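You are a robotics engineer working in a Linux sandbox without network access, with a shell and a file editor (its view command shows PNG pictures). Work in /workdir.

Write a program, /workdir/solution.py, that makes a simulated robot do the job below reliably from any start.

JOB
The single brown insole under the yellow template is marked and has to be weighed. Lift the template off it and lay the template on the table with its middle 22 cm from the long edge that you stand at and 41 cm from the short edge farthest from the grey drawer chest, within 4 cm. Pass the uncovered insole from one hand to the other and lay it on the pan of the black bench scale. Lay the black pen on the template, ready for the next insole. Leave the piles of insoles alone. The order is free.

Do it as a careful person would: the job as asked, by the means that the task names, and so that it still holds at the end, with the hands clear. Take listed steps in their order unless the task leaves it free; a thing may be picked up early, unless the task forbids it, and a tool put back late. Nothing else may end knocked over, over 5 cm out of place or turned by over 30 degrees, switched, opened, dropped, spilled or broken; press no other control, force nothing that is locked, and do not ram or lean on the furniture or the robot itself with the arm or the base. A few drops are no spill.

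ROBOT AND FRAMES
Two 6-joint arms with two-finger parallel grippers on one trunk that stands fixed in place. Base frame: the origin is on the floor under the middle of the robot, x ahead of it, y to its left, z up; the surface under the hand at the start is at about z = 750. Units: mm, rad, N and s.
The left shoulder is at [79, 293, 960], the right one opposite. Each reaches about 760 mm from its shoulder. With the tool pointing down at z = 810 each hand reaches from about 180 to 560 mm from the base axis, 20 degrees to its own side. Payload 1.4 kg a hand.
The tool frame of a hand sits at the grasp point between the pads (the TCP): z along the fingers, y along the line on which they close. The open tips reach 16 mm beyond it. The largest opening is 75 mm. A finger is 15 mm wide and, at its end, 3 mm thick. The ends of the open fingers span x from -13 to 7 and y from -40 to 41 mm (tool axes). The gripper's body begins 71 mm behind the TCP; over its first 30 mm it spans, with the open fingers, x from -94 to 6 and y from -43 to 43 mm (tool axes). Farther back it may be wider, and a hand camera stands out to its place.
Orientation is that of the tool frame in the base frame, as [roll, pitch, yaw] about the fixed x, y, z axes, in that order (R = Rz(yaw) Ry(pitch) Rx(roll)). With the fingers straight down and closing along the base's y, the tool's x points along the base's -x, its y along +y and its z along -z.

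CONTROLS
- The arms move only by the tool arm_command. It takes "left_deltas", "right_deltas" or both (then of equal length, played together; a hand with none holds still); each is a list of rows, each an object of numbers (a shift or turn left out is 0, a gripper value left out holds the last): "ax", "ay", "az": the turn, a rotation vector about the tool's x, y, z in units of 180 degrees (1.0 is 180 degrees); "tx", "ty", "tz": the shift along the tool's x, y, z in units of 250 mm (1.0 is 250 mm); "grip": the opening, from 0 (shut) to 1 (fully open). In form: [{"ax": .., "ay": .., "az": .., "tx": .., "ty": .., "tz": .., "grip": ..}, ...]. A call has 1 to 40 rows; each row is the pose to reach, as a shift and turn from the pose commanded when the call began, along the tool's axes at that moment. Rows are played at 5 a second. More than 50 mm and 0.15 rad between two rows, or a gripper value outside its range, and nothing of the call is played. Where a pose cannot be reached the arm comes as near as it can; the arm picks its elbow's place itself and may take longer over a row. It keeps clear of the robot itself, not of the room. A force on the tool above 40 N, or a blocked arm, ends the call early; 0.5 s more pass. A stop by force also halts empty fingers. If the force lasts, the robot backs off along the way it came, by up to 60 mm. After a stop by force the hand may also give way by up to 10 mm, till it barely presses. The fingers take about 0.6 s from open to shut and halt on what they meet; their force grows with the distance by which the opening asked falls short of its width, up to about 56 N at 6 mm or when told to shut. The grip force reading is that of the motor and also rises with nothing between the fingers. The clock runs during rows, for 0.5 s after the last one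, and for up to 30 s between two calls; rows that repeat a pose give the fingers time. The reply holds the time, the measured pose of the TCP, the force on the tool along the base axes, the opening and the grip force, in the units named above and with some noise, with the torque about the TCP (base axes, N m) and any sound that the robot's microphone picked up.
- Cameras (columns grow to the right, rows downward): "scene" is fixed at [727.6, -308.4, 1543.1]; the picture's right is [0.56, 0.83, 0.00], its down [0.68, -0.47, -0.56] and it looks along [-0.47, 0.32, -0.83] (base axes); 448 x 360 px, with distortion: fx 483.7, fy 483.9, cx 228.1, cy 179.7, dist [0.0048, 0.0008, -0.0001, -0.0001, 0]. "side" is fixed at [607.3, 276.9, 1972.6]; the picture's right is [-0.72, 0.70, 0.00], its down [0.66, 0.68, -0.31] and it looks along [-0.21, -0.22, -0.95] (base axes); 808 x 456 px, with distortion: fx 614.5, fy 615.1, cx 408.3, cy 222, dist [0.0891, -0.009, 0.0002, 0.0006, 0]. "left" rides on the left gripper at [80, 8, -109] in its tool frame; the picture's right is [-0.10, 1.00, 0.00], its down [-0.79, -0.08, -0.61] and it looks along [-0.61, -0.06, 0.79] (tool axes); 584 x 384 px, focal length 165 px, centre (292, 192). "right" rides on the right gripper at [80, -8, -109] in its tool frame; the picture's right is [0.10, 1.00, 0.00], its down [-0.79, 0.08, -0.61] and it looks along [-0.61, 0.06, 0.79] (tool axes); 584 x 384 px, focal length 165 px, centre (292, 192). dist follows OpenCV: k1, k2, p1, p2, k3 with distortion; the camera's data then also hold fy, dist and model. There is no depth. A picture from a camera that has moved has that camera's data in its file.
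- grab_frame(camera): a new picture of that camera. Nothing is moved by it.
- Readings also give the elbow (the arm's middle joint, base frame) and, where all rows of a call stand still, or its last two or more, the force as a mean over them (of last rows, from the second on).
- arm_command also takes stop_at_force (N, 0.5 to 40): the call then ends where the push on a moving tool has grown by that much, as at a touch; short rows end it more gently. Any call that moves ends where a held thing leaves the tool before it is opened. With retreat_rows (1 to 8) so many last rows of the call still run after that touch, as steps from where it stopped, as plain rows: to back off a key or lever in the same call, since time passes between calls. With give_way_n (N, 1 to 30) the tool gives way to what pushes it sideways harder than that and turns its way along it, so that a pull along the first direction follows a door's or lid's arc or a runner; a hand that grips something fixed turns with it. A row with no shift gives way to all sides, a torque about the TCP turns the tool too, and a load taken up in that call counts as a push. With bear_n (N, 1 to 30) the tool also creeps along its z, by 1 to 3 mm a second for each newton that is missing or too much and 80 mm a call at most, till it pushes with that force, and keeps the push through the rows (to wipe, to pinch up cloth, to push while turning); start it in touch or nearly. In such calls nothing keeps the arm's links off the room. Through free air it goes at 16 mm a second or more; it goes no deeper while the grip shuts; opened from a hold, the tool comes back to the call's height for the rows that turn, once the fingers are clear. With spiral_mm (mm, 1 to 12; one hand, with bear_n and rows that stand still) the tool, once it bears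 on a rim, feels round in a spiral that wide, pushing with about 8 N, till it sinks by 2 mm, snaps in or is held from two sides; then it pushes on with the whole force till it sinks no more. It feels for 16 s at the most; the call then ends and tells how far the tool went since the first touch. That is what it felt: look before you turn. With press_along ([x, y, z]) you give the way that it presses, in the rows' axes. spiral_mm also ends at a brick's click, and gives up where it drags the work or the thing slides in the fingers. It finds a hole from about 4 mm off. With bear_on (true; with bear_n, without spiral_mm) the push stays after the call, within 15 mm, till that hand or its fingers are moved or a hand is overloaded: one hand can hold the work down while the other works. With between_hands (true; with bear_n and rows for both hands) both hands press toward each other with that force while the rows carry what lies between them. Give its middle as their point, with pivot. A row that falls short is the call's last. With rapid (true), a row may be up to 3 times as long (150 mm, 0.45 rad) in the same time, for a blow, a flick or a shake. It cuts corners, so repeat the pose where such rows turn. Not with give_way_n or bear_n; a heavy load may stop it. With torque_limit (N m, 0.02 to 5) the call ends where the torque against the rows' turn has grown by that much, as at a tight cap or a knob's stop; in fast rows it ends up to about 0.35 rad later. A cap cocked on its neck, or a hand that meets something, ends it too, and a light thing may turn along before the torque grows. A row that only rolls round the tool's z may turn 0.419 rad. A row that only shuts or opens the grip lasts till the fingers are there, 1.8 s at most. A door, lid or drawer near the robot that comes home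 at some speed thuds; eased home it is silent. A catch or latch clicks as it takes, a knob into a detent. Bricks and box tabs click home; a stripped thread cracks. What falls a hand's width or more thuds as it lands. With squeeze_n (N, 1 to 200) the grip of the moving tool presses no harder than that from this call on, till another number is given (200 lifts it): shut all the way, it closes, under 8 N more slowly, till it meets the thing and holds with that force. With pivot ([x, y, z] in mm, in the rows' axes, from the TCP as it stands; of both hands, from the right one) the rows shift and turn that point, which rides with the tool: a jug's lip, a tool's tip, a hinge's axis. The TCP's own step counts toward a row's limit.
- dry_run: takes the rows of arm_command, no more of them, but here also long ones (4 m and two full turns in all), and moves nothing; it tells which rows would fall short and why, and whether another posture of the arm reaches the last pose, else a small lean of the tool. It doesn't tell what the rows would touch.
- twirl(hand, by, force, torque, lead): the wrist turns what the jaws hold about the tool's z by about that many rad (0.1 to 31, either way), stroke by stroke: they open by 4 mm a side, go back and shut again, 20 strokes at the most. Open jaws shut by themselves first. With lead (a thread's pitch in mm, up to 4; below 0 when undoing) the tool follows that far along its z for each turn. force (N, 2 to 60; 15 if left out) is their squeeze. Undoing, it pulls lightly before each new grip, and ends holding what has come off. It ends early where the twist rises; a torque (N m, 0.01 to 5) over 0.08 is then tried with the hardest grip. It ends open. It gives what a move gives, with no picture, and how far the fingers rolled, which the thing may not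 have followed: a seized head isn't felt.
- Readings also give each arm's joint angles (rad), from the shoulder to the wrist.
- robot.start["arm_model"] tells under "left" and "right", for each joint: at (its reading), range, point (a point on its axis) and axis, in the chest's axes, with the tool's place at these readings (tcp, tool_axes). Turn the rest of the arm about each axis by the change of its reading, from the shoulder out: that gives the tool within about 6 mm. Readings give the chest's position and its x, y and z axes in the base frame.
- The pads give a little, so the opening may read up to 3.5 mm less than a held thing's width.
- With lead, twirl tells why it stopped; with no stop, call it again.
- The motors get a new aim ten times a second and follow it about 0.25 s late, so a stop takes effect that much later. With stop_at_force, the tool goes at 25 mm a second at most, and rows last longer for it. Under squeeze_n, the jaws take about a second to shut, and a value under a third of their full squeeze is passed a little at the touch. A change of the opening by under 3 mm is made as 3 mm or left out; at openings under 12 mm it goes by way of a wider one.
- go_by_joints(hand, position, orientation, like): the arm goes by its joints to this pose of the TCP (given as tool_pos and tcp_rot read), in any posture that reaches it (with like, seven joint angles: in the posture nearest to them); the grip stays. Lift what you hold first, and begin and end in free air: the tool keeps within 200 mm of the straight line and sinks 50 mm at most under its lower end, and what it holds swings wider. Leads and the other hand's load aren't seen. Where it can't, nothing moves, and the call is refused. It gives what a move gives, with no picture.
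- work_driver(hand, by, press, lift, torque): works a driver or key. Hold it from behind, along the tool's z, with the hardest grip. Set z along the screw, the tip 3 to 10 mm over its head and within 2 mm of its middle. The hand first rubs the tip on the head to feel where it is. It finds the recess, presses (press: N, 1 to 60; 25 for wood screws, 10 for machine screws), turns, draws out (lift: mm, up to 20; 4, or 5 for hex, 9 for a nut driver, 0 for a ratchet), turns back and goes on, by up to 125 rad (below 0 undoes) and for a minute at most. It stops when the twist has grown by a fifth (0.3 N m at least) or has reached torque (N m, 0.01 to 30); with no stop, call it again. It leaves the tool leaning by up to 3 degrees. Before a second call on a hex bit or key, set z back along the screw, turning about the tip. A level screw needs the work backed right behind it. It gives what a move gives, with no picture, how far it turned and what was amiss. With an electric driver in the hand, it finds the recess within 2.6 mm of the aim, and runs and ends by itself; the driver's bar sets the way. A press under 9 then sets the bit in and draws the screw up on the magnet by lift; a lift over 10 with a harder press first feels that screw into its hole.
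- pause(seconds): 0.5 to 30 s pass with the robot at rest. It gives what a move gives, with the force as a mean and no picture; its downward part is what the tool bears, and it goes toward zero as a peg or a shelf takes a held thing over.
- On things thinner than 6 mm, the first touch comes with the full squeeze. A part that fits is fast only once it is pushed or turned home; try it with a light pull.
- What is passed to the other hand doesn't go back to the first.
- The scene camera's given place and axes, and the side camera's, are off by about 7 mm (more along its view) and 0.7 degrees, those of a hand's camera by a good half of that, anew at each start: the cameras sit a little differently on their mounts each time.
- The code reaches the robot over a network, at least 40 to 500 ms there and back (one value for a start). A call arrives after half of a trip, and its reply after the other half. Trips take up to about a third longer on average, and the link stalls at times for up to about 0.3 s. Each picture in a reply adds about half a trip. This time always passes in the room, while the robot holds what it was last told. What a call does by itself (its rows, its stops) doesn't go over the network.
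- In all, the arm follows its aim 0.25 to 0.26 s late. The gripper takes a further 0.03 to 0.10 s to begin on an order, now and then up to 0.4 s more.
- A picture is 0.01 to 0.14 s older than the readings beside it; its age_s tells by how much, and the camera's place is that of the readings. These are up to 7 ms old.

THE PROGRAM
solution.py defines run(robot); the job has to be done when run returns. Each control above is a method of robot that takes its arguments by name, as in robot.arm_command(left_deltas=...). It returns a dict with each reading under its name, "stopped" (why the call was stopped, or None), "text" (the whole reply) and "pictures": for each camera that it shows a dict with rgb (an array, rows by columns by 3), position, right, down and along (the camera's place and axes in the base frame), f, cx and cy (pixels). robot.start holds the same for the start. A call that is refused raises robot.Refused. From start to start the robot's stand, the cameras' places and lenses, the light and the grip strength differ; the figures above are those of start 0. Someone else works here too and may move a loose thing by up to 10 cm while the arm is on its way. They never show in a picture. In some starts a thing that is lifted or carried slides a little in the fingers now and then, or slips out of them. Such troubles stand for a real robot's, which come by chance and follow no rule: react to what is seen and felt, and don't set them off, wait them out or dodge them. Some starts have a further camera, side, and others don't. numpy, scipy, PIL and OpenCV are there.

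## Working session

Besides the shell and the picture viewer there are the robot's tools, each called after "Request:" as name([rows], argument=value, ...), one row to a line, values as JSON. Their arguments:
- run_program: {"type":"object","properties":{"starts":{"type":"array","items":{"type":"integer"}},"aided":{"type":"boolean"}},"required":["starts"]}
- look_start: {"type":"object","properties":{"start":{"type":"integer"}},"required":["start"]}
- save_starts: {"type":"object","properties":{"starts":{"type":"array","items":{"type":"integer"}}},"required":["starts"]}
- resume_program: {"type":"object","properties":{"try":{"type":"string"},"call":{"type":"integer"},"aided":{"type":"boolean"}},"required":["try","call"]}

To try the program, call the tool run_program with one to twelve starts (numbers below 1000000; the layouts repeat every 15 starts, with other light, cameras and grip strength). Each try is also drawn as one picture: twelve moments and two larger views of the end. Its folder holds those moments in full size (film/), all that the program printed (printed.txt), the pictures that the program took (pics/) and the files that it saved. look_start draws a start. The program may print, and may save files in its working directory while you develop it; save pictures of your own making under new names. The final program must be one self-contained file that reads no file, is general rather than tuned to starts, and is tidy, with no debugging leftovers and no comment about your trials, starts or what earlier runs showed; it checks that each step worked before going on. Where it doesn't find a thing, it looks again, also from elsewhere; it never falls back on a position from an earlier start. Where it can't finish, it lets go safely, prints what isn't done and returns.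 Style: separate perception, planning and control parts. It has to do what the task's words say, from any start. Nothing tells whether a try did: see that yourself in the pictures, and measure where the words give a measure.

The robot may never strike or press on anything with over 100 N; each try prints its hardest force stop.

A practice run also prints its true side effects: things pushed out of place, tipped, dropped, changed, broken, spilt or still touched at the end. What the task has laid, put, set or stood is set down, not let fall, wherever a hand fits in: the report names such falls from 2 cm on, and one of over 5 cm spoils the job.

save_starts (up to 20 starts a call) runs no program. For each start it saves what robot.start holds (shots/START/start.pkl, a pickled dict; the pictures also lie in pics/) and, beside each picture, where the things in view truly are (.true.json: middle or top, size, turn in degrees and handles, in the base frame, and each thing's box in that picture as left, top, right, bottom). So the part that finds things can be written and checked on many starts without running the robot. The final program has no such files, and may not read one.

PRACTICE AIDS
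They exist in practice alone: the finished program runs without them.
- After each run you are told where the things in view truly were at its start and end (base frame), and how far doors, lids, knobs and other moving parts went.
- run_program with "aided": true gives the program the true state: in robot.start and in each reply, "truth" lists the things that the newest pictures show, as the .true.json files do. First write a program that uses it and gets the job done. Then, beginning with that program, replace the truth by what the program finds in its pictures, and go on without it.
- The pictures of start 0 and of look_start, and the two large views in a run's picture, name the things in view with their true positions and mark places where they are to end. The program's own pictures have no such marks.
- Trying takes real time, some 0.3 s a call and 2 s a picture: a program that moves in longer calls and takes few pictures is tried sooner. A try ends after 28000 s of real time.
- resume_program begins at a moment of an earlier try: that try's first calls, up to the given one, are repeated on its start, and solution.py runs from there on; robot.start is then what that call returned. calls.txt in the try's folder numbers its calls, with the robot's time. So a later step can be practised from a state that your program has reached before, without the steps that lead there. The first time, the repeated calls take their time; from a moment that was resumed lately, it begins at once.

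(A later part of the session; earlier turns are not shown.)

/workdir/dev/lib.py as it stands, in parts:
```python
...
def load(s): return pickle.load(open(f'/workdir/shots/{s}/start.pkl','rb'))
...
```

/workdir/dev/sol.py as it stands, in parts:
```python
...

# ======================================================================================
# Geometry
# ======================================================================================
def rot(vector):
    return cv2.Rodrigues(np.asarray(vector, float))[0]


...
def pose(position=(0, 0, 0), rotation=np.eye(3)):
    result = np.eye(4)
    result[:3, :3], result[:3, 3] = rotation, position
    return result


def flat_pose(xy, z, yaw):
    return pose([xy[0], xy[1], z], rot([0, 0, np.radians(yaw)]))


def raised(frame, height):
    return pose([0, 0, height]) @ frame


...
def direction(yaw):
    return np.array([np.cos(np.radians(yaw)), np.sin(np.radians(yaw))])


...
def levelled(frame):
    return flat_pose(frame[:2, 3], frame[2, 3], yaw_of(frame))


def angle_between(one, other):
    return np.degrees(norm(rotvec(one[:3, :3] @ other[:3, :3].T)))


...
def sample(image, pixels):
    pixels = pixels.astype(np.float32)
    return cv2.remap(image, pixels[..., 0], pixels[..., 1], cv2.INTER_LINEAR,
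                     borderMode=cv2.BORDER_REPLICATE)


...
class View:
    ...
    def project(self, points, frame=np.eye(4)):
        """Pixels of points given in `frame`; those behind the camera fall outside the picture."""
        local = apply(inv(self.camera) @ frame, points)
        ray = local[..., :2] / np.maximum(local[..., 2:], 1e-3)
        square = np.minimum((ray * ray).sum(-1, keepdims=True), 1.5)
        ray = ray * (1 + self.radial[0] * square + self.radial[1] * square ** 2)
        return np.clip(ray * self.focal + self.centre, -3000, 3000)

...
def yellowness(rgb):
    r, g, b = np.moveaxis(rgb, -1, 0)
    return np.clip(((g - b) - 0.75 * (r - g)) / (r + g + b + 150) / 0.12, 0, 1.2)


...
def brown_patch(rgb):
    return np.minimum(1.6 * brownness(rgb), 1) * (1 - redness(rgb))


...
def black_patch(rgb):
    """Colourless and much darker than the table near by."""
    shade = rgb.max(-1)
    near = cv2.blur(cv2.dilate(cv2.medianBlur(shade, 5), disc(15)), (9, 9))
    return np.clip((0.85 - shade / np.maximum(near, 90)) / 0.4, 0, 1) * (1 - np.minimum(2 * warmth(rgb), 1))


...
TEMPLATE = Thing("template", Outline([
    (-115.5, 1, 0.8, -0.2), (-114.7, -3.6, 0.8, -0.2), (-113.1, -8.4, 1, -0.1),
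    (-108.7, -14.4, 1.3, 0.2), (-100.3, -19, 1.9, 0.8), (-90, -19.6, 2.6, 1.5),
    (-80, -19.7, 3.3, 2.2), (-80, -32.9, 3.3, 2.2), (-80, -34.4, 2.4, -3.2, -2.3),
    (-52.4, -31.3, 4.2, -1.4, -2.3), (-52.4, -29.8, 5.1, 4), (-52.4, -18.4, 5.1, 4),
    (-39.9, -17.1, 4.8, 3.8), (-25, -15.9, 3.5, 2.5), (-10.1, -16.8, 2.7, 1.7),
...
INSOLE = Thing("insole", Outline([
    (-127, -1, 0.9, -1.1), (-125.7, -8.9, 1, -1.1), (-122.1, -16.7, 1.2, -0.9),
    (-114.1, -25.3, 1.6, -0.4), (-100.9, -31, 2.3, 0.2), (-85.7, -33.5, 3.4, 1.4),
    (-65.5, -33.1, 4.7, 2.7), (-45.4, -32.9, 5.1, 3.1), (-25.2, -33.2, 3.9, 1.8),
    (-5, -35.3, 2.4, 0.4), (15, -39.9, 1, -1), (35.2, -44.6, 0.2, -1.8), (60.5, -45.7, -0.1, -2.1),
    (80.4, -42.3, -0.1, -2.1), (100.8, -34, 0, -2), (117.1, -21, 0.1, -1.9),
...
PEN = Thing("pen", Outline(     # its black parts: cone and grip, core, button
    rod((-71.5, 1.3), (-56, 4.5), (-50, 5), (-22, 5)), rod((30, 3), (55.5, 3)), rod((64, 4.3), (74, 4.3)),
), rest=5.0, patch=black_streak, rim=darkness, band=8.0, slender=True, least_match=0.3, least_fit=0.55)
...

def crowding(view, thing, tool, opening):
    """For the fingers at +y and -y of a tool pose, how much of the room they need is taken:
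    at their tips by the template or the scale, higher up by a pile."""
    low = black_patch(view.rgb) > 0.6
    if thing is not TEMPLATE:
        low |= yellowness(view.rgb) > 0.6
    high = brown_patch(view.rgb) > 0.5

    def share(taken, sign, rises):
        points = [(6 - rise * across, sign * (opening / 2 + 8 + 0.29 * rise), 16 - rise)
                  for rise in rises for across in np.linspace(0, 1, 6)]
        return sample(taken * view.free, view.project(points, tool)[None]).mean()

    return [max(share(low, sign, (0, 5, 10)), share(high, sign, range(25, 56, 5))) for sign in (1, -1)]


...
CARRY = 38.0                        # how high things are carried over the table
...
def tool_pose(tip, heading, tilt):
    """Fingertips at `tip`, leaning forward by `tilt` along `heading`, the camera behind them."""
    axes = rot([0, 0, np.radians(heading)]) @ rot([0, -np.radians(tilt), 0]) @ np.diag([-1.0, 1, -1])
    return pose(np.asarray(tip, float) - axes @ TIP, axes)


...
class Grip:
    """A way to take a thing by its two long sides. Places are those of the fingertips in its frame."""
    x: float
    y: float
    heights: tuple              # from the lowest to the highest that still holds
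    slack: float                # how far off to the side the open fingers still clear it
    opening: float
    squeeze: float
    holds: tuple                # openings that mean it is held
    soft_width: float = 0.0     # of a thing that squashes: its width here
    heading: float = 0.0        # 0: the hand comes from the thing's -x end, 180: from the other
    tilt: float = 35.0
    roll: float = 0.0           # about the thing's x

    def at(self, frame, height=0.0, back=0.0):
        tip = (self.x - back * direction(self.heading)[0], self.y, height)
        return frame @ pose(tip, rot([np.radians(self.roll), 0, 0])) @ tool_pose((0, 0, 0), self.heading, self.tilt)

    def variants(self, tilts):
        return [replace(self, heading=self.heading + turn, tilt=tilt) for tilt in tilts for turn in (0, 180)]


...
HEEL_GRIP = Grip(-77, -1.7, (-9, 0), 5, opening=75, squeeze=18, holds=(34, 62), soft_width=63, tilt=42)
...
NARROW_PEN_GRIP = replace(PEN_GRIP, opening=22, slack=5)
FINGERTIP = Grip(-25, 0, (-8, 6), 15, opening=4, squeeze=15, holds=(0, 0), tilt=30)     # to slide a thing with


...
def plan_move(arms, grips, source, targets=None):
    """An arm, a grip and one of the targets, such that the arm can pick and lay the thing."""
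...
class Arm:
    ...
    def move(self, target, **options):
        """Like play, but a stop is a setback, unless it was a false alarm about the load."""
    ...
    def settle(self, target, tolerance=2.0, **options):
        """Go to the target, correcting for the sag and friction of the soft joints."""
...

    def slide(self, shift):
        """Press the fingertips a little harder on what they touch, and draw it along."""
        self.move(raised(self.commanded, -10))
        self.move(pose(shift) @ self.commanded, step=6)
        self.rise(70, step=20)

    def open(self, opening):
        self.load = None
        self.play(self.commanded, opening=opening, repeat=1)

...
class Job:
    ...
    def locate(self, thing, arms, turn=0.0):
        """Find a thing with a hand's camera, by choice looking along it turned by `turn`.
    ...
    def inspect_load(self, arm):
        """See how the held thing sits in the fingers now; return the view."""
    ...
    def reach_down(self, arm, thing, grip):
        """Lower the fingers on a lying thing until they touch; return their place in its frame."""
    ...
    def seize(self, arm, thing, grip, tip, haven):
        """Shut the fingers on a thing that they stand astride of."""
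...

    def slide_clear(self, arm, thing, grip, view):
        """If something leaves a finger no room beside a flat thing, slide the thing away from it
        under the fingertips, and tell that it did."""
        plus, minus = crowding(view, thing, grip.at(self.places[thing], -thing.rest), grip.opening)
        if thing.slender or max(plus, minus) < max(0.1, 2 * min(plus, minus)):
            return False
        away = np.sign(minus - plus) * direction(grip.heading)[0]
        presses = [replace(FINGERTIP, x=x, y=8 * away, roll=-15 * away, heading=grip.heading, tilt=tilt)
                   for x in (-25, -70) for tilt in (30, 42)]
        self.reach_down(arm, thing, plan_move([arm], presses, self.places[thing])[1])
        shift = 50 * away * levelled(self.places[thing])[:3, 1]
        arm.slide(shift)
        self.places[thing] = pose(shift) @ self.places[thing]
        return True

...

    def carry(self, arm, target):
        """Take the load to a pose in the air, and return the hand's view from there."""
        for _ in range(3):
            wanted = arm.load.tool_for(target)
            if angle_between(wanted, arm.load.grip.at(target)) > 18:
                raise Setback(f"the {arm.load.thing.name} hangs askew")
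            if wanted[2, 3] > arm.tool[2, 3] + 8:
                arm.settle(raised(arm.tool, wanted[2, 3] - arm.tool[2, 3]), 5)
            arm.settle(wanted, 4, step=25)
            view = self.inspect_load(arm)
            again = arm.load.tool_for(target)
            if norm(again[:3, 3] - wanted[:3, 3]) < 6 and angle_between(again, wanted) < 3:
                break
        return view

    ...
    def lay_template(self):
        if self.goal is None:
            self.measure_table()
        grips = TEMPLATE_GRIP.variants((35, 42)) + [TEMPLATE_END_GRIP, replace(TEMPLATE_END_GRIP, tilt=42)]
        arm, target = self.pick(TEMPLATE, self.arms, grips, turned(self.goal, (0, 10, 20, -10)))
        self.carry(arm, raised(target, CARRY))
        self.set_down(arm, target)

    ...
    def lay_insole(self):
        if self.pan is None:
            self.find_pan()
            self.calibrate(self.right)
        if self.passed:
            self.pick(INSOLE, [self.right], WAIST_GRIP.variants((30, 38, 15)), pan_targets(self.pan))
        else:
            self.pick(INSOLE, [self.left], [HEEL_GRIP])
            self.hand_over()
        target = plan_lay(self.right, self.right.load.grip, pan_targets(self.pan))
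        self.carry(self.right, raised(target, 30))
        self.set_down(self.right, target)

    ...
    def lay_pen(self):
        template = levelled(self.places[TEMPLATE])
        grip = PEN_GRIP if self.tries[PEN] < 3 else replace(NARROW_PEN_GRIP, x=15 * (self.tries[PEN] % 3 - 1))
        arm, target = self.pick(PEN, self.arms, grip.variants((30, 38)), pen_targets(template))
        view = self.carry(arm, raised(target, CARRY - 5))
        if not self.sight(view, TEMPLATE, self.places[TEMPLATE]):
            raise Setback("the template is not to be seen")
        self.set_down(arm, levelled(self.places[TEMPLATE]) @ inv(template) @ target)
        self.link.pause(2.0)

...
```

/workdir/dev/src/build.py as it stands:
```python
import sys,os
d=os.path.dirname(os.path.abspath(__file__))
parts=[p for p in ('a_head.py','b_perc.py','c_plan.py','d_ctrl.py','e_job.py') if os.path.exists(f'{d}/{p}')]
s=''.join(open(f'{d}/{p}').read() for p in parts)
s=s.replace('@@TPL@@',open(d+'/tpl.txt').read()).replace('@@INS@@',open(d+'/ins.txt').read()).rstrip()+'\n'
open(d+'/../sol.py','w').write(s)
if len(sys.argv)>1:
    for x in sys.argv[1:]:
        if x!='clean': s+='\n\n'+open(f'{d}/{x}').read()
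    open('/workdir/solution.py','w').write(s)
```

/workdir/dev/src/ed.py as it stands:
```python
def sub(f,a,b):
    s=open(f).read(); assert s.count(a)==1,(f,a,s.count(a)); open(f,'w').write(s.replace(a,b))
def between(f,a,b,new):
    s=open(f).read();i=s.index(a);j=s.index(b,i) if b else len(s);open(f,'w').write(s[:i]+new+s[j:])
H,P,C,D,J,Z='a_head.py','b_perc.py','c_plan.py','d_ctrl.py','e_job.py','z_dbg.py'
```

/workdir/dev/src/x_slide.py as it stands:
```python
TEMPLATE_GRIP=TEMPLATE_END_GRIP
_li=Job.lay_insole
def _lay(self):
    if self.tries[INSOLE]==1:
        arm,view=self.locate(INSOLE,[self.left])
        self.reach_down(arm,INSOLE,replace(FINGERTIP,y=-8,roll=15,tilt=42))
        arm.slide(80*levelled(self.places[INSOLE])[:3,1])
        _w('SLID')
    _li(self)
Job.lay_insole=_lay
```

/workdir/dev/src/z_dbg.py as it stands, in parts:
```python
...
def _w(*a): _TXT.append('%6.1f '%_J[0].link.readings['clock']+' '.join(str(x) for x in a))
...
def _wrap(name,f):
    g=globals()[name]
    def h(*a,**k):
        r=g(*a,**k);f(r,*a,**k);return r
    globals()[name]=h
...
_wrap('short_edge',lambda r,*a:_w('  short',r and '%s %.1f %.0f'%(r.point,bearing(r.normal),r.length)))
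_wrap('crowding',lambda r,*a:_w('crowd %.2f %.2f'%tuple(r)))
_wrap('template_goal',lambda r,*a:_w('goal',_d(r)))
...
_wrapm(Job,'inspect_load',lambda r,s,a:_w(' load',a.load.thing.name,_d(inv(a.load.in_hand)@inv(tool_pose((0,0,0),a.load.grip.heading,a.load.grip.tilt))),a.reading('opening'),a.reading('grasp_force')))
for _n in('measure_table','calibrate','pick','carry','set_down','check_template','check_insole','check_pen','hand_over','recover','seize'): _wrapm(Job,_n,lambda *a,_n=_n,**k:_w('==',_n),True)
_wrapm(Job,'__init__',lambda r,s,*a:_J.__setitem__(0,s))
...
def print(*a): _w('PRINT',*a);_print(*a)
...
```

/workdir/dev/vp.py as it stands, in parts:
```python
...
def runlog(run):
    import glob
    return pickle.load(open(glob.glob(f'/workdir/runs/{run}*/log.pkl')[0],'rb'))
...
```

View /workdir/runs/016_start107/film.png

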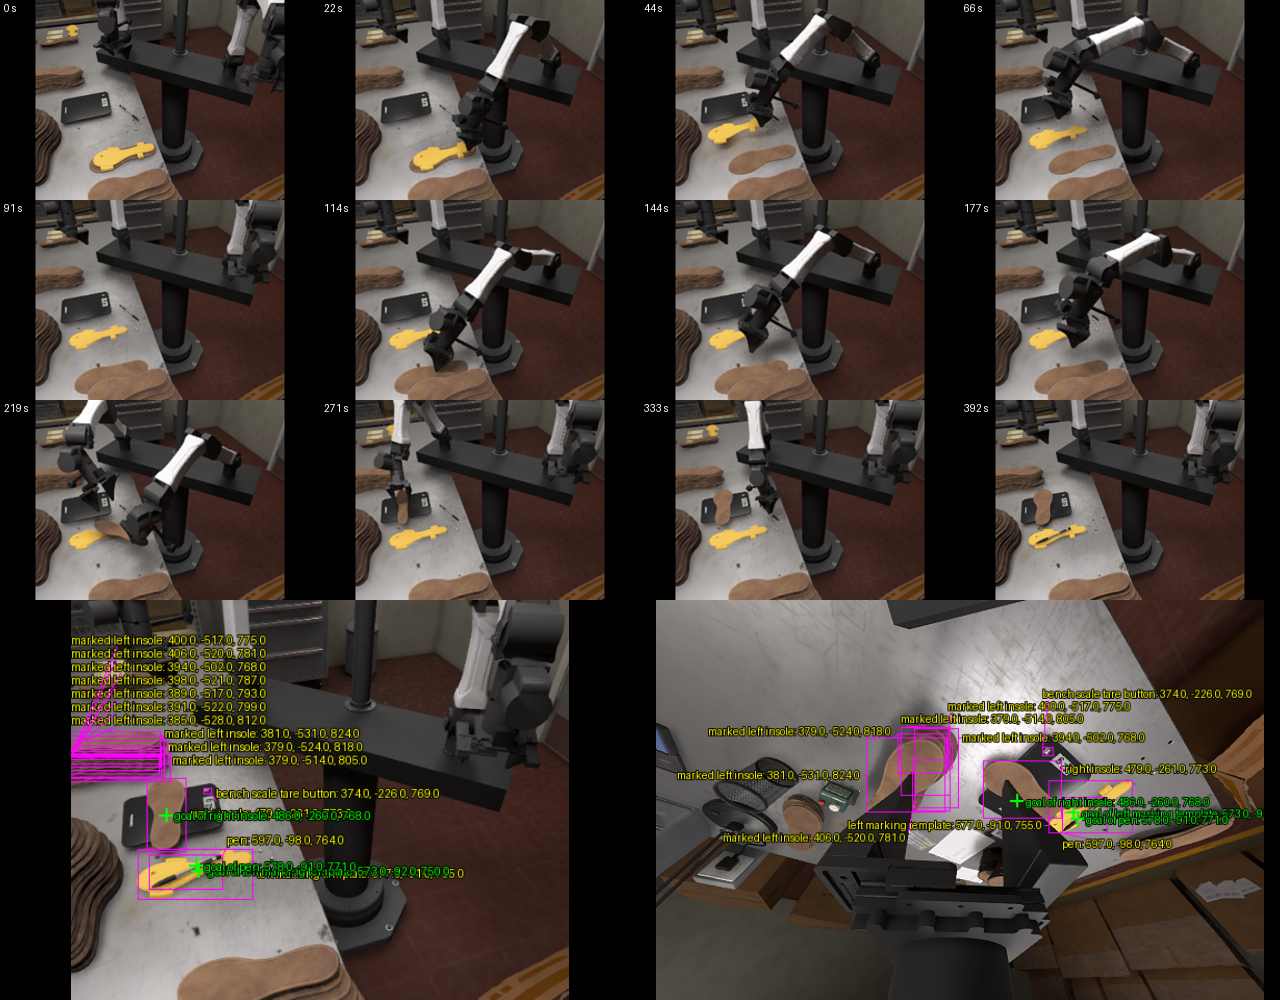

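```bash
cd /workdir/dev; cat vp.py; python3 vp.py 016_start107 2 1.3 60 0 540 384 36 37 39 41
```

```text
import sys,pickle,cv2,numpy as np
sys.path.insert(0,'/workdir/dev')
from sol import *
def getview(P,i):
    cam,p,r,mounts,tr=P[i];v=View(p);v.n=i;v.cam=cam;v.r=r;v.truth=tr
    if cam in('left','right'):
        v.tool=v.camera@inv(nominal_mount(cam));v.camera=v.tool@P[min(i+1,len(P)-1)][3][cam=='right'];mask_gripper(v,v.tool,r[cam+'_opening'])
    return v
def runlog(run):
    import glob
    return pickle.load(open(glob.glob(f'/workdir/runs/{run}*/log.pkl')[0],'rb'))
TH=dict(template=TEMPLATE,insole=INSOLE,pen=PEN,scale=SCALE)
if __name__=='__main__':
    # vp.py run cols scale x0 y0 x1 y1 idx...
    L,P=runlog(sys.argv[1]);cols,sc=int(sys.argv[2]),float(sys.argv[3]);x0,y0,x1,y1=map(int,sys.argv[4:8]);ims=[]
    for i in map(int,sys.argv[8:]):
        v=getview(P,i);im=cv2.resize(P[i][1]['rgb'][:,:,::-1],None,fx=sc,fy=sc,interpolation=cv2.INTER_CUBIC)
        for l in L:
            if l[1]==i:
                v.camera=l[3];pts,px,_,_=TH[l[2]].outline.silhouette(v,l[5]@np.diag([1,l[7],1,1]))
                for u in px: cv2.circle(im,tuple(np.round(((u+.5)*sc-.5)*16).astype(int)),12,(0,255,0) if l[6]>.6 else (0,0,255),-1,cv2.LINE_AA,4)
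        out=np.zeros((int((y1-y0)*sc),int((x1-x0)*sc),3),np.uint8);c=im[int(y0*sc):,int(x0*sc):][:out.shape[0],:out.shape[1]];out[:c.shape[0],:c.shape[1]]=c
        cv2.putText(out,f'{i} {v.cam}',(4,14),0,.5,(0,255,255));ims.append(out)
    while len(ims)%cols: ims.append(ims[0]*0)
    cv2.imwrite('/workdir/dev/out/t.png',np.vstack([np.hstack(ims[i:i+cols]) for i in range(0,len(ims),cols)]))
```

View /workdir/dev/out/t.png

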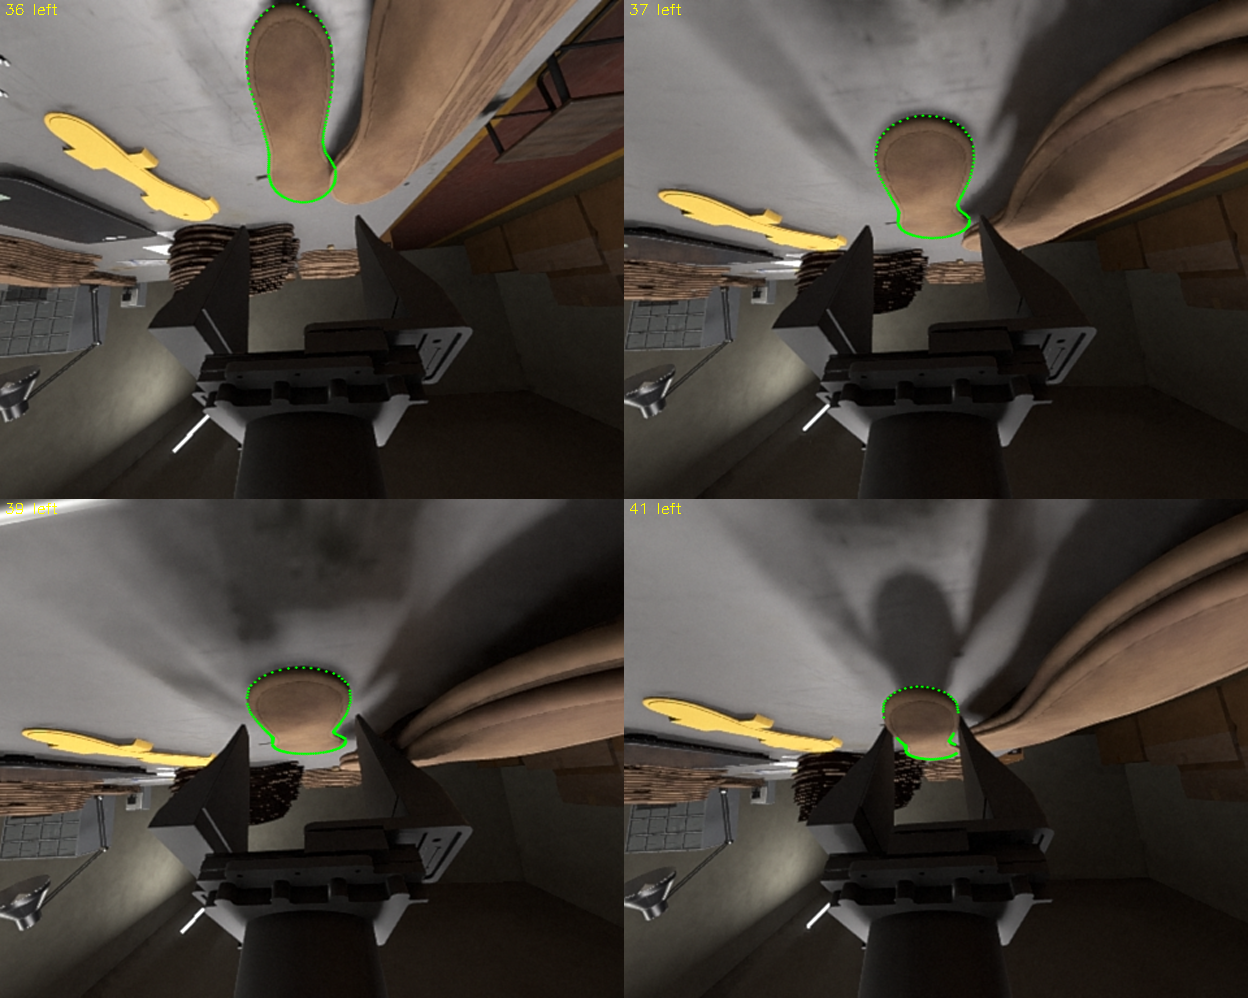

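```bash
cd /workdir; python3 - <<'E'
import json,glob
seen={}
for f in glob.glob('shots/0/**/*.true.json',recursive=True)+glob.glob('shots/0/*.true.json'):
    d=json.load(open(f))
    L=d if isinstance(d,list) else d.get('things',d)
    for t in L: 
        t=dict(t);t.pop('box',None)
        seen[json.dumps(t)[:220]]=1
for k in sorted(seen): print(k)
E
cat dev/src/ins.txt; cat dev/src/tpl.txt; cat runs/016_start107/printed.txt
```

```text
{"name": "bench scale pan", "top": [380.0, -225.0, 768.0], "size": [146.0, 140.0], "yaw": -135.0}
{"name": "bench scale tare button", "centre": [268.0, -190.0, 769.0], "handles": [[268.0, -190.0, 771.0]], "moves": "slides", "axis": [0.0, 0.0, -1.0], "now": -0.0, "shut_open": [0.0, 2.0]}
{"name": "bench scale", "centre": [368.0, -212.0, 759.0], "size": [170.0, 220.0, 18.0], "yaw": -135.0, "tilt": 0, "foot_top_z": [750.0, 768.0]}
{"name": "left insole", "centre": [608.0, 202.0, 785.0], "size": [254.0, 92.0, 11.0], "yaw": -45.0, "tilt": 1, "foot_top_z": [778.0, 792.0]}
{"name": "left insole", "centre": [611.0, 197.0, 791.0], "size": [254.0, 92.0, 11.0], "yaw": -45.0, "tilt": 1, "foot_top_z": [784.0, 798.0]}
{"name": "left insole", "centre": [619.0, 214.0, 780.0], "size": [254.0, 92.0, 11.0], "yaw": -47.0, "tilt": 1, "foot_top_z": [773.0, 786.0]}
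{"name": "left insole", "centre": [624.0, 230.0, 774.0], "size": [254.0, 92.0, 11.0], "yaw": -49.0, "tilt": 1, "foot_top_z": [767.0, 780.0]}
{"name": "left insole", "centre": [629.0, 243.0, 767.0], "size": [254.0, 92.0, 11.0], "yaw": -51.0, "tilt": 1, "foot_top_z": [761.0, 774.0]}
{"name": "left insole", "centre": [633.0, 253.0, 761.0], "size": [254.0, 92.0, 11.0], "yaw": -51.0, "tilt": 0, "foot_top_z": [755.0, 768.0]}
{"name": "left insole", "centre": [636.0, 262.0, 755.0], "size": [254.0, 92.0, 11.0], "yaw": -52.0, "tilt": 0, "foot_top_z": [749.0, 762.0]}
{"name": "left marking template", "centre": [501.0, 98.0, 759.0], "size": [231.0, 108.0, 13.0], "yaw": -45.0, "tilt": 3, "foot_top_z": [749.0, 769.0]}
{"name": "marked left insole", "centre": [273.0, -479.0, 805.0], "size": [254.0, 92.0, 11.0], "yaw": 136.0, "tilt": 1, "foot_top_z": [797.0, 813.0]}
{"name": "paper slip", "centre": [541.0, -272.0, 751.0], "corners": [[549.0, -316.0, 750.0], [585.0, -281.0, 750.0], [532.0, -228.0, 750.0], [497.0, -264.0, 750.0]], "top_z": 751.0, "own_corners": [[532.0, -228.0, 750.0]
{"name": "pen", "centre": [305.0, -11.0, 755.0], "size": [150.0, 10.0, 10.0], "yaw": -108.0, "tilt": 0, "foot_top_z": [750.0, 761.0]}
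{"name": "right insole", "centre": [510.0, 99.0, 756.0], "size": [254.0, 92.0, 11.0], "yaw": -45.0, "tilt": 0, "foot_top_z": [750.0, 761.0]}
{"name": "table marking spot", "top": [481.0, -85.0, 750.0], "size": [480.0, 220.0], "yaw": -135.0}
    (-127, -1, 0.9, -1.1), (-125.7, -8.9, 1, -1.1), (-122.1, -16.7, 1.2, -0.9),
    (-114.1, -25.3, 1.6, -0.4), (-100.9, -31, 2.3, 0.2), (-85.7, -33.5, 3.4, 1.4),
    (-65.5, -33.1, 4.7, 2.7), (-45.4, -32.9, 5.1, 3.1), (-25.2, -33.2, 3.9, 1.8),
    (-5, -35.3, 2.4, 0.4), (15, -39.9, 1, -1), (35.2, -44.6, 0.2, -1.8), (60.5, -45.7, -0.1, -2.1),
    (80.4, -42.3, -0.1, -2.1), (100.8, -34, 0, -2), (117.1, -21, 0.1, -1.9),
    (125.4, -6.6, 0.2, -1.9), (127, 5, 0.2, -1.8), (125.3, 12.9, 0.2, -1.8),
    (121.6, 21.1, 0.2, -1.9), (111.5, 31.8, 0.1, -2), (96.1, 40.5, 0, -2.1),
    (75.8, 45.6, -0.1, -2.1), (60.4, 45.7, -0.1, -2.1), (43, 44.3, 0, -2.1), (25, 37.5, 0.6, -1.4),
    (5.1, 28.7, 1.6, -0.4), (-15.1, 24.9, 3.2, 1.1), (-30.3, 25.1, 4.2, 2.2),
    (-49.5, 27.3, 5.1, 3), (-70.6, 29.9, 4.6, 2.5), (-90.7, 30.2, 3, 1), (-105.7, 27.5, 2, 0),
    (-117.9, 20, 1.4, -0.6), (-125, 9, 1, -1),    (-115.5, 1, 0.8, -0.2), (-114.7, -3.6, 0.8, -0.2), (-113.1, -8.4, 1, -0.1),
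    (-108.7, -14.4, 1.3, 0.2), (-100.3, -19, 1.9, 0.8), (-90, -19.6, 2.6, 1.5),
    (-80, -19.7, 3.3, 2.2), (-80, -32.9, 3.3, 2.2), (-80, -34.4, 2.4, -3.2, -2.3),
    (-52.4, -31.3, 4.2, -1.4, -2.3), (-52.4, -29.8, 5.1, 4), (-52.4, -18.4, 5.1, 4),
    (-39.9, -17.1, 4.8, 3.8), (-25, -15.9, 3.5, 2.5), (-10.1, -16.8, 2.7, 1.7),
    (-0.1, -18.8, 1.9, 0.8), (10.2, -21.6, 1.1, 0.1), (15.8, -25.2, 0.8, -0.2),
    (15.8, -34.8, 0.8, -0.2), (15.8, -36.3, 0, -5.7, -2.3), (30, -43.1, -0.7, -6.3, -2.3),
    (45, -47.9, -0.8, -6.5, -2.3), (58.4, -49.1, -0.8, -6.4, -2.3), (58.4, -47.6, 0.1, -0.9),
    (58.4, -39.5, 0.1, -0.9), (70.1, -40.1, 0.1, -1), (85.1, -36.9, 0, -1),
    (100.5, -29.6, 0.1, -0.9), (111.2, -18.9, 0.2, -0.8), (114.3, -10.1, 0.3, -0.8),
    (115.5, -2, 0.3, -0.7), (113.7, 9.3, 0.3, -0.8), (107.3, 20.2, 0.2, -0.8),
    (99.8, 26.7, 0.1, -0.9), (92.1, 32.2, 0, -1), (92.1, 39.4, 0, -1),
    (92.1, 40.9, -0.9, -6.5, 2.3), (80, 45.4, -0.8, -6.5, 2.3), (65, 48.1, -0.8, -6.4, 2.3),
    (47.1, 48.8, -0.8, -6.4, 2.3), (47.1, 47.3, 0.1, -1), (47.1, 39.9, 0.1, -1),
    (34.7, 36.6, 0, -1), (19.8, 31, 0.7, -0.4), (4.8, 25, 1.4, 0.4), (-10.1, 20.9, 2.7, 1.7),
    (-25, 19.6, 3.5, 2.5), (-43.1, 20.4, 4.9, 3.9), (-43.1, 34.4, 4.9, 3.9),
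    (-43.1, 35.9, 4, -1.6, 2.3), (-64.7, 36.2, 3.5, -2.1, 2.3), (-64.7, 34.7, 4.4, 3.4),
    (-64.7, 21.4, 4.4, 3.4), (-85, 21.9, 2.9, 1.9), (-100.2, 20.7, 1.9, 0.9),
    (-108.3, 16.4, 1.3, 0.3), (-113, 10.8, 1, -0.1), (-114.7, 5.6, 0.8, -0.2),Setback in passing the insole from hand to hand onto the scale: the insole has moved.
Done: laying the template at its place on the table
Done: passing the insole from hand to hand onto the scale
Done: laying the pen on the template
```

```bash
cd /workdir/dev; python3 - <<'E'
from vp import *
L,P=runlog('016_start107')
last=None
for i,p in enumerate(P):
    tr=p[4]
    if not tr: continue
    s=[(t['name'][:5],t['centre'],t['yaw'],t['tilt']) for t in tr if t['name'] in('left insole','right insole') ]
    s=sorted(s,key=lambda x:(x[0],x[1][2]))
    s=' '.join('%s%s%d'%(a[0],[int(x) for x in b],c) for a,b,c,d in s)
    if s!=last: print(i,p[0],round(p[2]['clock']),s)
    last=s
E
```

```text
0 side 4 r[616, 64, 756]-45
2 left 9 l[742, 226, 755]-52 l[740, 218, 761]-51 l[735, 208, 767]-51 l[730, 195, 774]-49 l[725, 179, 780]-47 l[714, 167, 785]-45 l[717, 161, 791]-45 r[616, 64, 756]-45
8 left 34 l[742, 226, 755]-52 l[740, 218, 761]-51 l[735, 208, 767]-51 l[730, 195, 774]-49 l[725, 179, 780]-47 l[714, 167, 785]-45 l[717, 161, 791]-45 r[617, 64, 755]-45
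9 left 40 l[742, 226, 755]-52 l[740, 218, 761]-51 l[735, 208, 767]-51 l[730, 195, 774]-49 l[725, 179, 780]-47 l[714, 167, 785]-45 l[717, 161, 791]-45 r[622, 67, 756]-45
10 left 44 l[714, 167, 785]-45 l[717, 161, 791]-45 r[622, 67, 756]-45
11 left 66 r[622, 67, 756]-45
12 left 69 l[742, 226, 755]-52 l[740, 218, 761]-51 l[735, 208, 767]-51 l[730, 195, 774]-49 l[725, 179, 780]-47 l[714, 167, 785]-45 l[717, 161, 791]-45 r[622, 67, 756]-45
13 left 74 l[742, 226, 755]-52 l[740, 218, 761]-51 l[735, 208, 767]-51 l[730, 195, 774]-49 l[725, 179, 780]-47 l[714, 167, 785]-45 l[717, 161, 791]-45 r[697, 74, 756]-46
14 side 82 r[697, 74, 756]-46
17 left 94 l[742, 226, 755]-52 l[740, 218, 761]-51 l[735, 208, 767]-51 l[730, 195, 774]-49 l[725, 179, 780]-47 l[714, 167, 785]-45 l[717, 161, 791]-45 r[697, 74, 756]-46
38 left 189 l[742, 226, 756]-52 l[739, 218, 764]-52 l[734, 207, 770]-51 l[729, 194, 775]-49 l[723, 178, 780]-47 l[712, 165, 783]-45 l[716, 161, 789]-46 r[697, 74, 756]-46
39 left 192 l[743, 226, 755]-52 l[740, 218, 762]-52 l[735, 208, 768]-51 l[731, 195, 774]-49 l[726, 179, 780]-47 l[715, 168, 785]-46 l[721, 164, 791]-47 r[697, 74, 756]-46
40 left 200 l[745, 226, 756]-53 l[742, 218, 763]-53 l[737, 208, 770]-53 l[732, 195, 775]-51 l[727, 179, 780]-49 l[716, 168, 784]-48 l[720, 167, 791]-50 r[697, 74, 756]-46
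41 left 208 l[745, 226, 755]-53 l[742, 218, 761]-53 l[738, 208, 767]-53 l[733, 196, 774]-51 l[729, 180, 780]-49 l[718, 170, 785]-48 l[723, 170, 791]-49 r[700, 75, 790]-46
42 left 214 l[745, 226, 755]-53 l[742, 218, 761]-53 l[738, 208, 767]-53 l[733, 196, 774]-51 l[729, 180, 780]-49 l[718, 170, 785]-48 l[723, 170, 791]-49 r[551, 7, 794]-91
43 right 219 l[745, 226, 755]-53 l[742, 218, 761]-53 l[738, 208, 767]-53 l[733, 196, 774]-51 l[729, 180, 780]-49 l[718, 170, 785]-48 l[723, 170, 791]-49 r[550, 7, 794]-91
44 right 225 l[745, 226, 755]-53 l[742, 218, 761]-53 l[738, 208, 767]-53 l[733, 196, 774]-51 l[729, 180, 780]-49 l[718, 170, 785]-48 l[723, 170, 791]-49 r[550, 7, 793]-91
46 right 236 l[745, 226, 755]-53 l[742, 218, 761]-53 l[738, 208, 767]-53 l[733, 196, 774]-51 l[729, 180, 780]-49 l[718, 170, 785]-48 l[723, 170, 791]-49 r[550, 6, 792]-91
47 right 248 l[742, 218, 761]-53 l[738, 208, 767]-53 l[733, 196, 774]-51 l[729, 180, 780]-49 l[718, 170, 785]-48 l[723, 170, 791]-49 r[548, 6, 793]-91
48 right 252 r[473, -256, 804]-137
49 right 277 r[479, -261, 773]-138
57 right 328 l[718, 170, 785]-48 r[479, -261, 773]-138
59 right 341 r[479, -261, 773]-138
```

```bash
cd /workdir; for r in runs/0*; do if grep -q "has moved" $r/printed.txt 2>/dev/null; then echo == $r; grep -n "fit.*insole\|PRINT" $r/trace.txt | awk '{k=$1" "$2; print}' | cut -c1-120 | grep -B2 -A3 "has moved" | head -14; fi; done; ls runs
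```

```text
== runs/014_start101
95:  83.3   fit 12 insole 1.00 w1.00 [577.1 177.3 747.1] [  1.7   3.9 -48. ]
98:  87.0   fit 13 insole 0.26 w1.00 [664.9 181.9 736.7] [  1.    2.8 -40. ]
99:  87.0 PRINT Setback in passing the insole from hand to hand onto the scale: the insole has moved.
== runs/015_start107
237: 194.2   fit 30 insole 0.52 w1.00 [695.2 164.9 800. ] [ -4.2   3.4 -42.6]
242: 198.0   fit 31 insole 0.71 w1.00 [679.5 116.  751.1] [ -0.7   0.6 -46.1]
243: 198.0 PRINT Setback in passing the insole from hand to hand onto the scale: the insole has moved.
251: 202.9   fit 32 insole 0.84 w1.00 [672.6 115.4 753.9] [ -1.6   1.2 -46.1]
252: 202.9   fit 32 insole 0.84 w1.00 [672.7 115.4 753.9] [ -1.6   1.2 -46.1]
256: 205.3   fit 33 insole 0.78 w1.00 [675.6 114.4 752.2] [ -2.   -0.3 -46.2]
--
346: 258.3   fit 38 insole 0.43 w1.00 [758.3 105.5 778.2] [-16.   12.9 -12.2]
354: 267.9 PRINT Setback in passing the insole from hand to hand onto the scale: the left hand does not get to its place
391: 297.6 PRINT Setback in laying the pen on the template: the pen has moved.
428: 329.3 PRINT Setback in laying the pen on the template: the pen has moved.
540: 423.3 PRINT Done: laying the template at its place on the table
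541: 423.3 PRINT NOT done: passing the insole from hand to hand onto the scale
542: 423.3 PRINT Done: laying the pen on the template
== runs/015_start109
352: 244.1 PRINT Setback in laying the pen on the template: the template is not to be seen.
437: 307.9 PRINT Setback in laying the pen on the template: the template is not to be seen.
471: 335.4 PRINT Setback in laying the pen on the template: the pen has moved.
513: 365.9 PRINT Setback in laying the pen on the template: the pen has moved.
579: 410.9 PRINT Setback in laying the pen on the template: the template is not to be seen.
652: 463.9 PRINT Setback in laying the pen on the template: the template is not to be seen.
735: 524.0 PRINT Setback in laying the pen on the template: the template is not to be seen.
772: 559.7 PRINT Setback in laying the template at its place on the table: the template lies off its place.
788: 566.6 PRINT Setback in laying the template at its place on the table: the template has moved.
934: 666.1 PRINT Setback in laying the template at its place on the table: the fingers are not astride the template.
953: 677.4 PRINT Setback in laying the template at its place on the table: the template has moved.
968: 685.8 PRINT Setback in laying the template at its place on the table: the template has moved.
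984: 695.3 PRINT Setback in laying the template at its place on the table: the template has moved.
999: 703.2 PRINT Setback in laying the template at its place on the table: the template has moved.
== runs/016_start107
91:  69.0   fit 12 insole 1.00 w1.00 [620.   65.8 752.3] [ -1.2  -0.  -43.9]
94:  73.6   fit 13 insole 0.24 w1.00 [668.9  74.8 754.3] [ -4.2  -1.7 -32.9]
95:  73.6 PRINT Setback in passing the insole from hand to hand onto the scale: the insole has moved.
112:  94.2   fit 17 insole 0.94 w1.00 [693.9  73.3 751.4] [ -2.1   0.4 -45. ]
116:  96.3   fit 18 insole 0.92 w1.00 [695.4  71.6 752.3] [ -2.    0.1 -45.3]
122: 100.1   fit 19 insole 1.00 w1.00 [696.6  74.6 753.6] [ -1.6  -0.2 -45. ]
002_start4
003_start0
004_start3
006_start0
007_start0
008_start0
009_start0
010_start0
011_start0
012_start0
013_start0
014_start101
014_start102
014_start103
014_start104
014_start105
014_start106
015_start101
015_start107
015_start108
015_start109
016_start107
016_start109
```

```bash
cd /workdir/dev/src; python3 - <<'E'
from ed import *
between(P,'def crowding(','# ======================================================================================\n# Perception: the table','''def share_taken(view, taken, points, frame):
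    """How many of these points, given in `frame`, the view shows in front of a marked pixel."""
    return sample(taken * view.free, view.project(points, frame)[None]).mean()


def fuller_side(plus, minus):
    """+1 or -1 for the side whose room is clearly more taken than the other's, else 0."""
    return np.sign(plus - minus) if max(plus, minus) > max(0.1, 2 * min(plus, minus)) else 0


def cramped_finger(view, tool, opening):
    """The side, along the tool's y, where a finger has no room beside the insole: at its tip for
    the template or the scale, higher up for a pile."""
    low = (black_patch(view.rgb) > 0.6) | (yellowness(view.rgb) > 0.6)
    high = brown_patch(view.rgb) > 0.5

    def flank(side, rises):
        return [(6 - rise * across, side * (opening / 2 + 8 + 0.29 * rise), 16 - rise)
                for rise in rises for across in np.linspace(0, 1, 6)]

    return fuller_side(*(max(share_taken(view, low, flank(side, (0, 5, 10)), tool),
                             share_taken(view, high, flank(side, range(25, 56, 5)), tool))
                         for side in (1, -1)))


def overhung_side(view, insole):
    """The side, along the insole's y, where a leaning pile reaches to it or over it."""
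    piles = brown_patch(view.rgb) > 0.5
    lanes = ([(x, 52 * side, 30) for x in range(-100, 101, 5)] for side in (1, -1))
    return fuller_side(*(share_taken(view, piles, lane, insole) for lane in lanes))


''')
sub(C,'''    roll: float = 0.0           # about the thing's x

    def at(self, frame, height=0.0, back=0.0):
        tip = (self.x - back * direction(self.heading)[0], self.y, height)
        return frame @ pose(tip, rot([np.radians(self.roll), 0, 0])) @ tool_pose((0, 0, 0), self.heading, self.tilt)
''','''
    def at(self, frame, height=0.0, back=0.0):
        tip = (self.x - back * direction(self.heading)[0], self.y, height)
        return frame @ tool_pose(tip, self.heading, self.tilt)
''')
sub(C,'''FINGERTIP = Grip(-25, 0, (-8, 6), 15, opening=4, squeeze=15, holds=(0, 0), tilt=30)     # to slide a thing with
''','''BEHIND_HEEL = Grip(-140, 0, (-5, 0), 5, opening=4, squeeze=0, holds=(0, 0))     # to push the insole from
''')
between(D,'    def slide(self','    def open(self','''    def sweep(self, *shifts):
        """Move slowly, just over the table, by one shift after the other."""
        for shift in shifts:
            self.move(pose(shift) @ self.commanded, step=6)

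''')
between(J,'    def slide_clear(','    def carry(','''    def swing_heel(self, arm, away):
        """Push the insole's heel end aslant with the fingertips, so that it swings to one side."""
        pushes = [replace(BEHIND_HEEL, y=-6 * away, tilt=tilt) for tilt in (35, 42)]
        self.reach_down(arm, INSOLE, plan_move([arm], pushes, self.places[INSOLE])[1])
        along, across, up = levelled(self.places[INSOLE])[:3, :3].T
        arm.sweep(14 * along + 3 * up, 28 * along + 50 * away * across)
        arm.move(pose(70 * up - 20 * along) @ arm.tool, step=20)
        self.places[INSOLE] = self.places[INSOLE] @ flat_pose((33, 14 * away), 0, -16 * away)

    def approach(self, thing, arms, grips, targets):
        """Choose an arm, a grip and a target, and look at the thing from over that grip."""
        looking, view = self.locate(thing, arms, grips[0].heading)
        arm, grip, target = plan_move(arms, grips, self.places[thing], targets)
        if arm is not looking or angle_between(arm.tool, grip.at(self.places[thing])) > 35:
            _, view = self.locate(thing, [arm], grip.heading)
        return arm, grip, target, view

    def lift(self, arm, thing, grip, aside=0.0):
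        """Take a lying thing and lift it, after drawing it aside along its y."""
        tip = self.reach_down(arm, thing, grip)
        place = levelled(self.places[thing])
        self.seize(arm, thing, grip, tip, place @ pose([0, aside, 0]))
        if aside:
            arm.rise(8)
            arm.sweep(aside * place[:3, 1])
        arm.settle(raised(arm.tool, CARRY - 8 * bool(aside)), 6, step=12)
        self.inspect_load(arm)

    def pick(self, thing, grips, targets):
        """Lift a thing with a grip that also serves one of the targets; return the arm and that target."""
        arm, grip, target, _ = self.approach(thing, self.arms, grips, targets)
        self.lift(arm, thing, grip)
        return arm, target

    def pick_insole(self, arm, grips, targets=None):
        """Lift the insole, first getting it clear of whatever it has come to lie against."""
        for swings_left in (2, 1, 0):
            _, grip, _, view = self.approach(INSOLE, [arm], grips, targets)
            cramped = cramped_finger(view, grip.at(self.places[INSOLE], -INSOLE.rest), grip.opening)
            if not (cramped and swings_left):
                break
            self.swing_heel(arm, -cramped * direction(grip.heading)[0])
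        self.lift(arm, INSOLE, grip, -70 * overhung_side(view, self.places[INSOLE]))

''')
sub(J,"self.pick(TEMPLATE, self.arms, grips,","self.pick(TEMPLATE, grips,")
sub(J,"self.pick(PEN, self.arms, grip","self.pick(PEN, grip")
sub(J,"self.pick(INSOLE, [self.right], WAIST","self.pick_insole(self.right, WAIST")
sub(J,"self.pick(INSOLE, [self.left], [HEEL_GRIP])","self.pick_insole(self.left, [HEEL_GRIP])")
sub(Z,"_wrap('crowding',lambda r,*a:_w('crowd %.2f %.2f'%tuple(r)))","_wrap('fuller_side',lambda r,*a:_w('crowd %.2f %.2f'%tuple(a),r))")
sub(Z,"'pick','carry'","'pick','pick_insole','swing_heel','lift','carry'")
open('x_under.py','w').write('''
_li=Job.lay_insole
_CASE={501:(95,5),607:(80,50),608:(88,30),537:(75,0),572:(92,20)}
def _lay(self):
    if self.tries[INSOLE]==1:
        key=min(_CASE,key=lambda k:abs(k-_T0[0]-(1 if _T0[1]>150 and k==607 else 0)*0.9));du,dv=_CASE[key]
        arm,view=self.locate(INSOLE,[self.left])
        old=self.places[INSOLE]
        arm,view=self.locate(INSOLE,[self.left],90)
        self.reach_down(arm,INSOLE,Grip(5,-56,(-9,0),8,opening=50,squeeze=1,holds=(0,0),heading=90+9,tilt=30))
        a,c,up=levelled(self.places[INSOLE])[:3,:3].T
        arm.sweep(16*c+3*up,(du-4)*c+dv*a)
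        arm.move(pose(70*up-20*c)@arm.tool)
        self.places[INSOLE]=old
        _w('SHOVED',du,dv)
    _li(self)
Job.lay_insole=_lay
_T0=[0,0]
_run2=run
def run(robot):
    _T0[:]=[t for t in robot.start['truth'] if 'template' in t['name']][0]['centre'][:2]
    _run2(robot)
''')
E
python3 build.py z_dbg.py x_under.py; cd ..; cat > pile.py <<'E'
import sys,glob
from vp import *
for f in sorted(glob.glob(f'/workdir/runs/{sys.argv[1]}*')):
    L,P=runlog(f.split('/')[-1]);last=None;print(f)
    t0=np.array([t for p in P for t in p[4] or [] if 'template' in t['name']][0]['centre'][:2])
    for i,p in enumerate(P):
        tr=p[4] or []
        uv=lambda t:'(%d,%d,%d)%d'%((np.array(t['centre'][:2])-t0)@[.707,.707],(np.array(t['centre'][:2])-t0)@[.707,-.707],t['centre'][2],t['yaw'])
        pl=sorted([t for t in tr if t['name']=='left insole'],key=lambda t:t['centre'][2]);ins=[t for t in tr if t['name']=='right insole']
        if len(pl)<7 or not ins: continue
        s='ins '+uv(ins[0])+' bottom '+uv(pl[0])+' top '+uv(pl[-1])
        if s!=last: print(' ',i,round(p[2]['clock']),s)
        last=s
E
grep -h "left marking template\"" /dev/null; python3 - <<'E'
import json,glob
for s in range(15):
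    for f in glob.glob(f'/workdir/shots/{s}/**/*scene*.true.json',recursive=True):
        d=json.load(open(f));L=d if isinstance(d,list) else d.get('things',d)
        print(s,[t['centre'] for t in L if 'template' in t['name']])
E
```

```text
0 [[501.0, 98.0, 759.0]]
1 [[607.0, 205.0, 759.0]]
2 [[608.0, 63.0, 759.0]]
3 [[537.0, 134.0, 759.0]]
4 [[572.0, 98.0, 759.0]]
5 [[572.0, 169.0, 759.0]]
6 [[501.0, 98.0, 759.0]]
7 [[607.0, 205.0, 759.0]]
8 [[608.0, 63.0, 759.0]]
9 [[537.0, 134.0, 759.0]]
10 [[572.0, 99.0, 759.0]]
11 [[572.0, 169.0, 759.0]]
12 [[572.0, 99.0, 759.0]]
13 [[572.0, 169.0, 759.0]]
14 [[572.0, 169.0, 759.0]]
```

```bash
cd /workdir/dev/src; python3 - <<'E'
from ed import *
sub('x_under.py',"_CASE={501:(95,5),607:(80,50),608:(88,30),537:(75,0),572:(92,20)}","_CASE={(501,98):(95,5),(607,205):(80,55),(608,63):(88,30),(537,134):(75,0),(572,98):(92,20),(572,169):(60,-5)}")
sub('x_under.py',"key=lambda k:abs(k-_T0[0]-(1 if _T0[1]>150 and k==607 else 0)*0.9))","key=lambda k:norm(np.array(k)-_T0))")
E
python3 build.py z_dbg.py x_under.py; python3 -c "import ast;ast.parse(open('/workdir/solution.py').read())"
```

```text
(no output)
```

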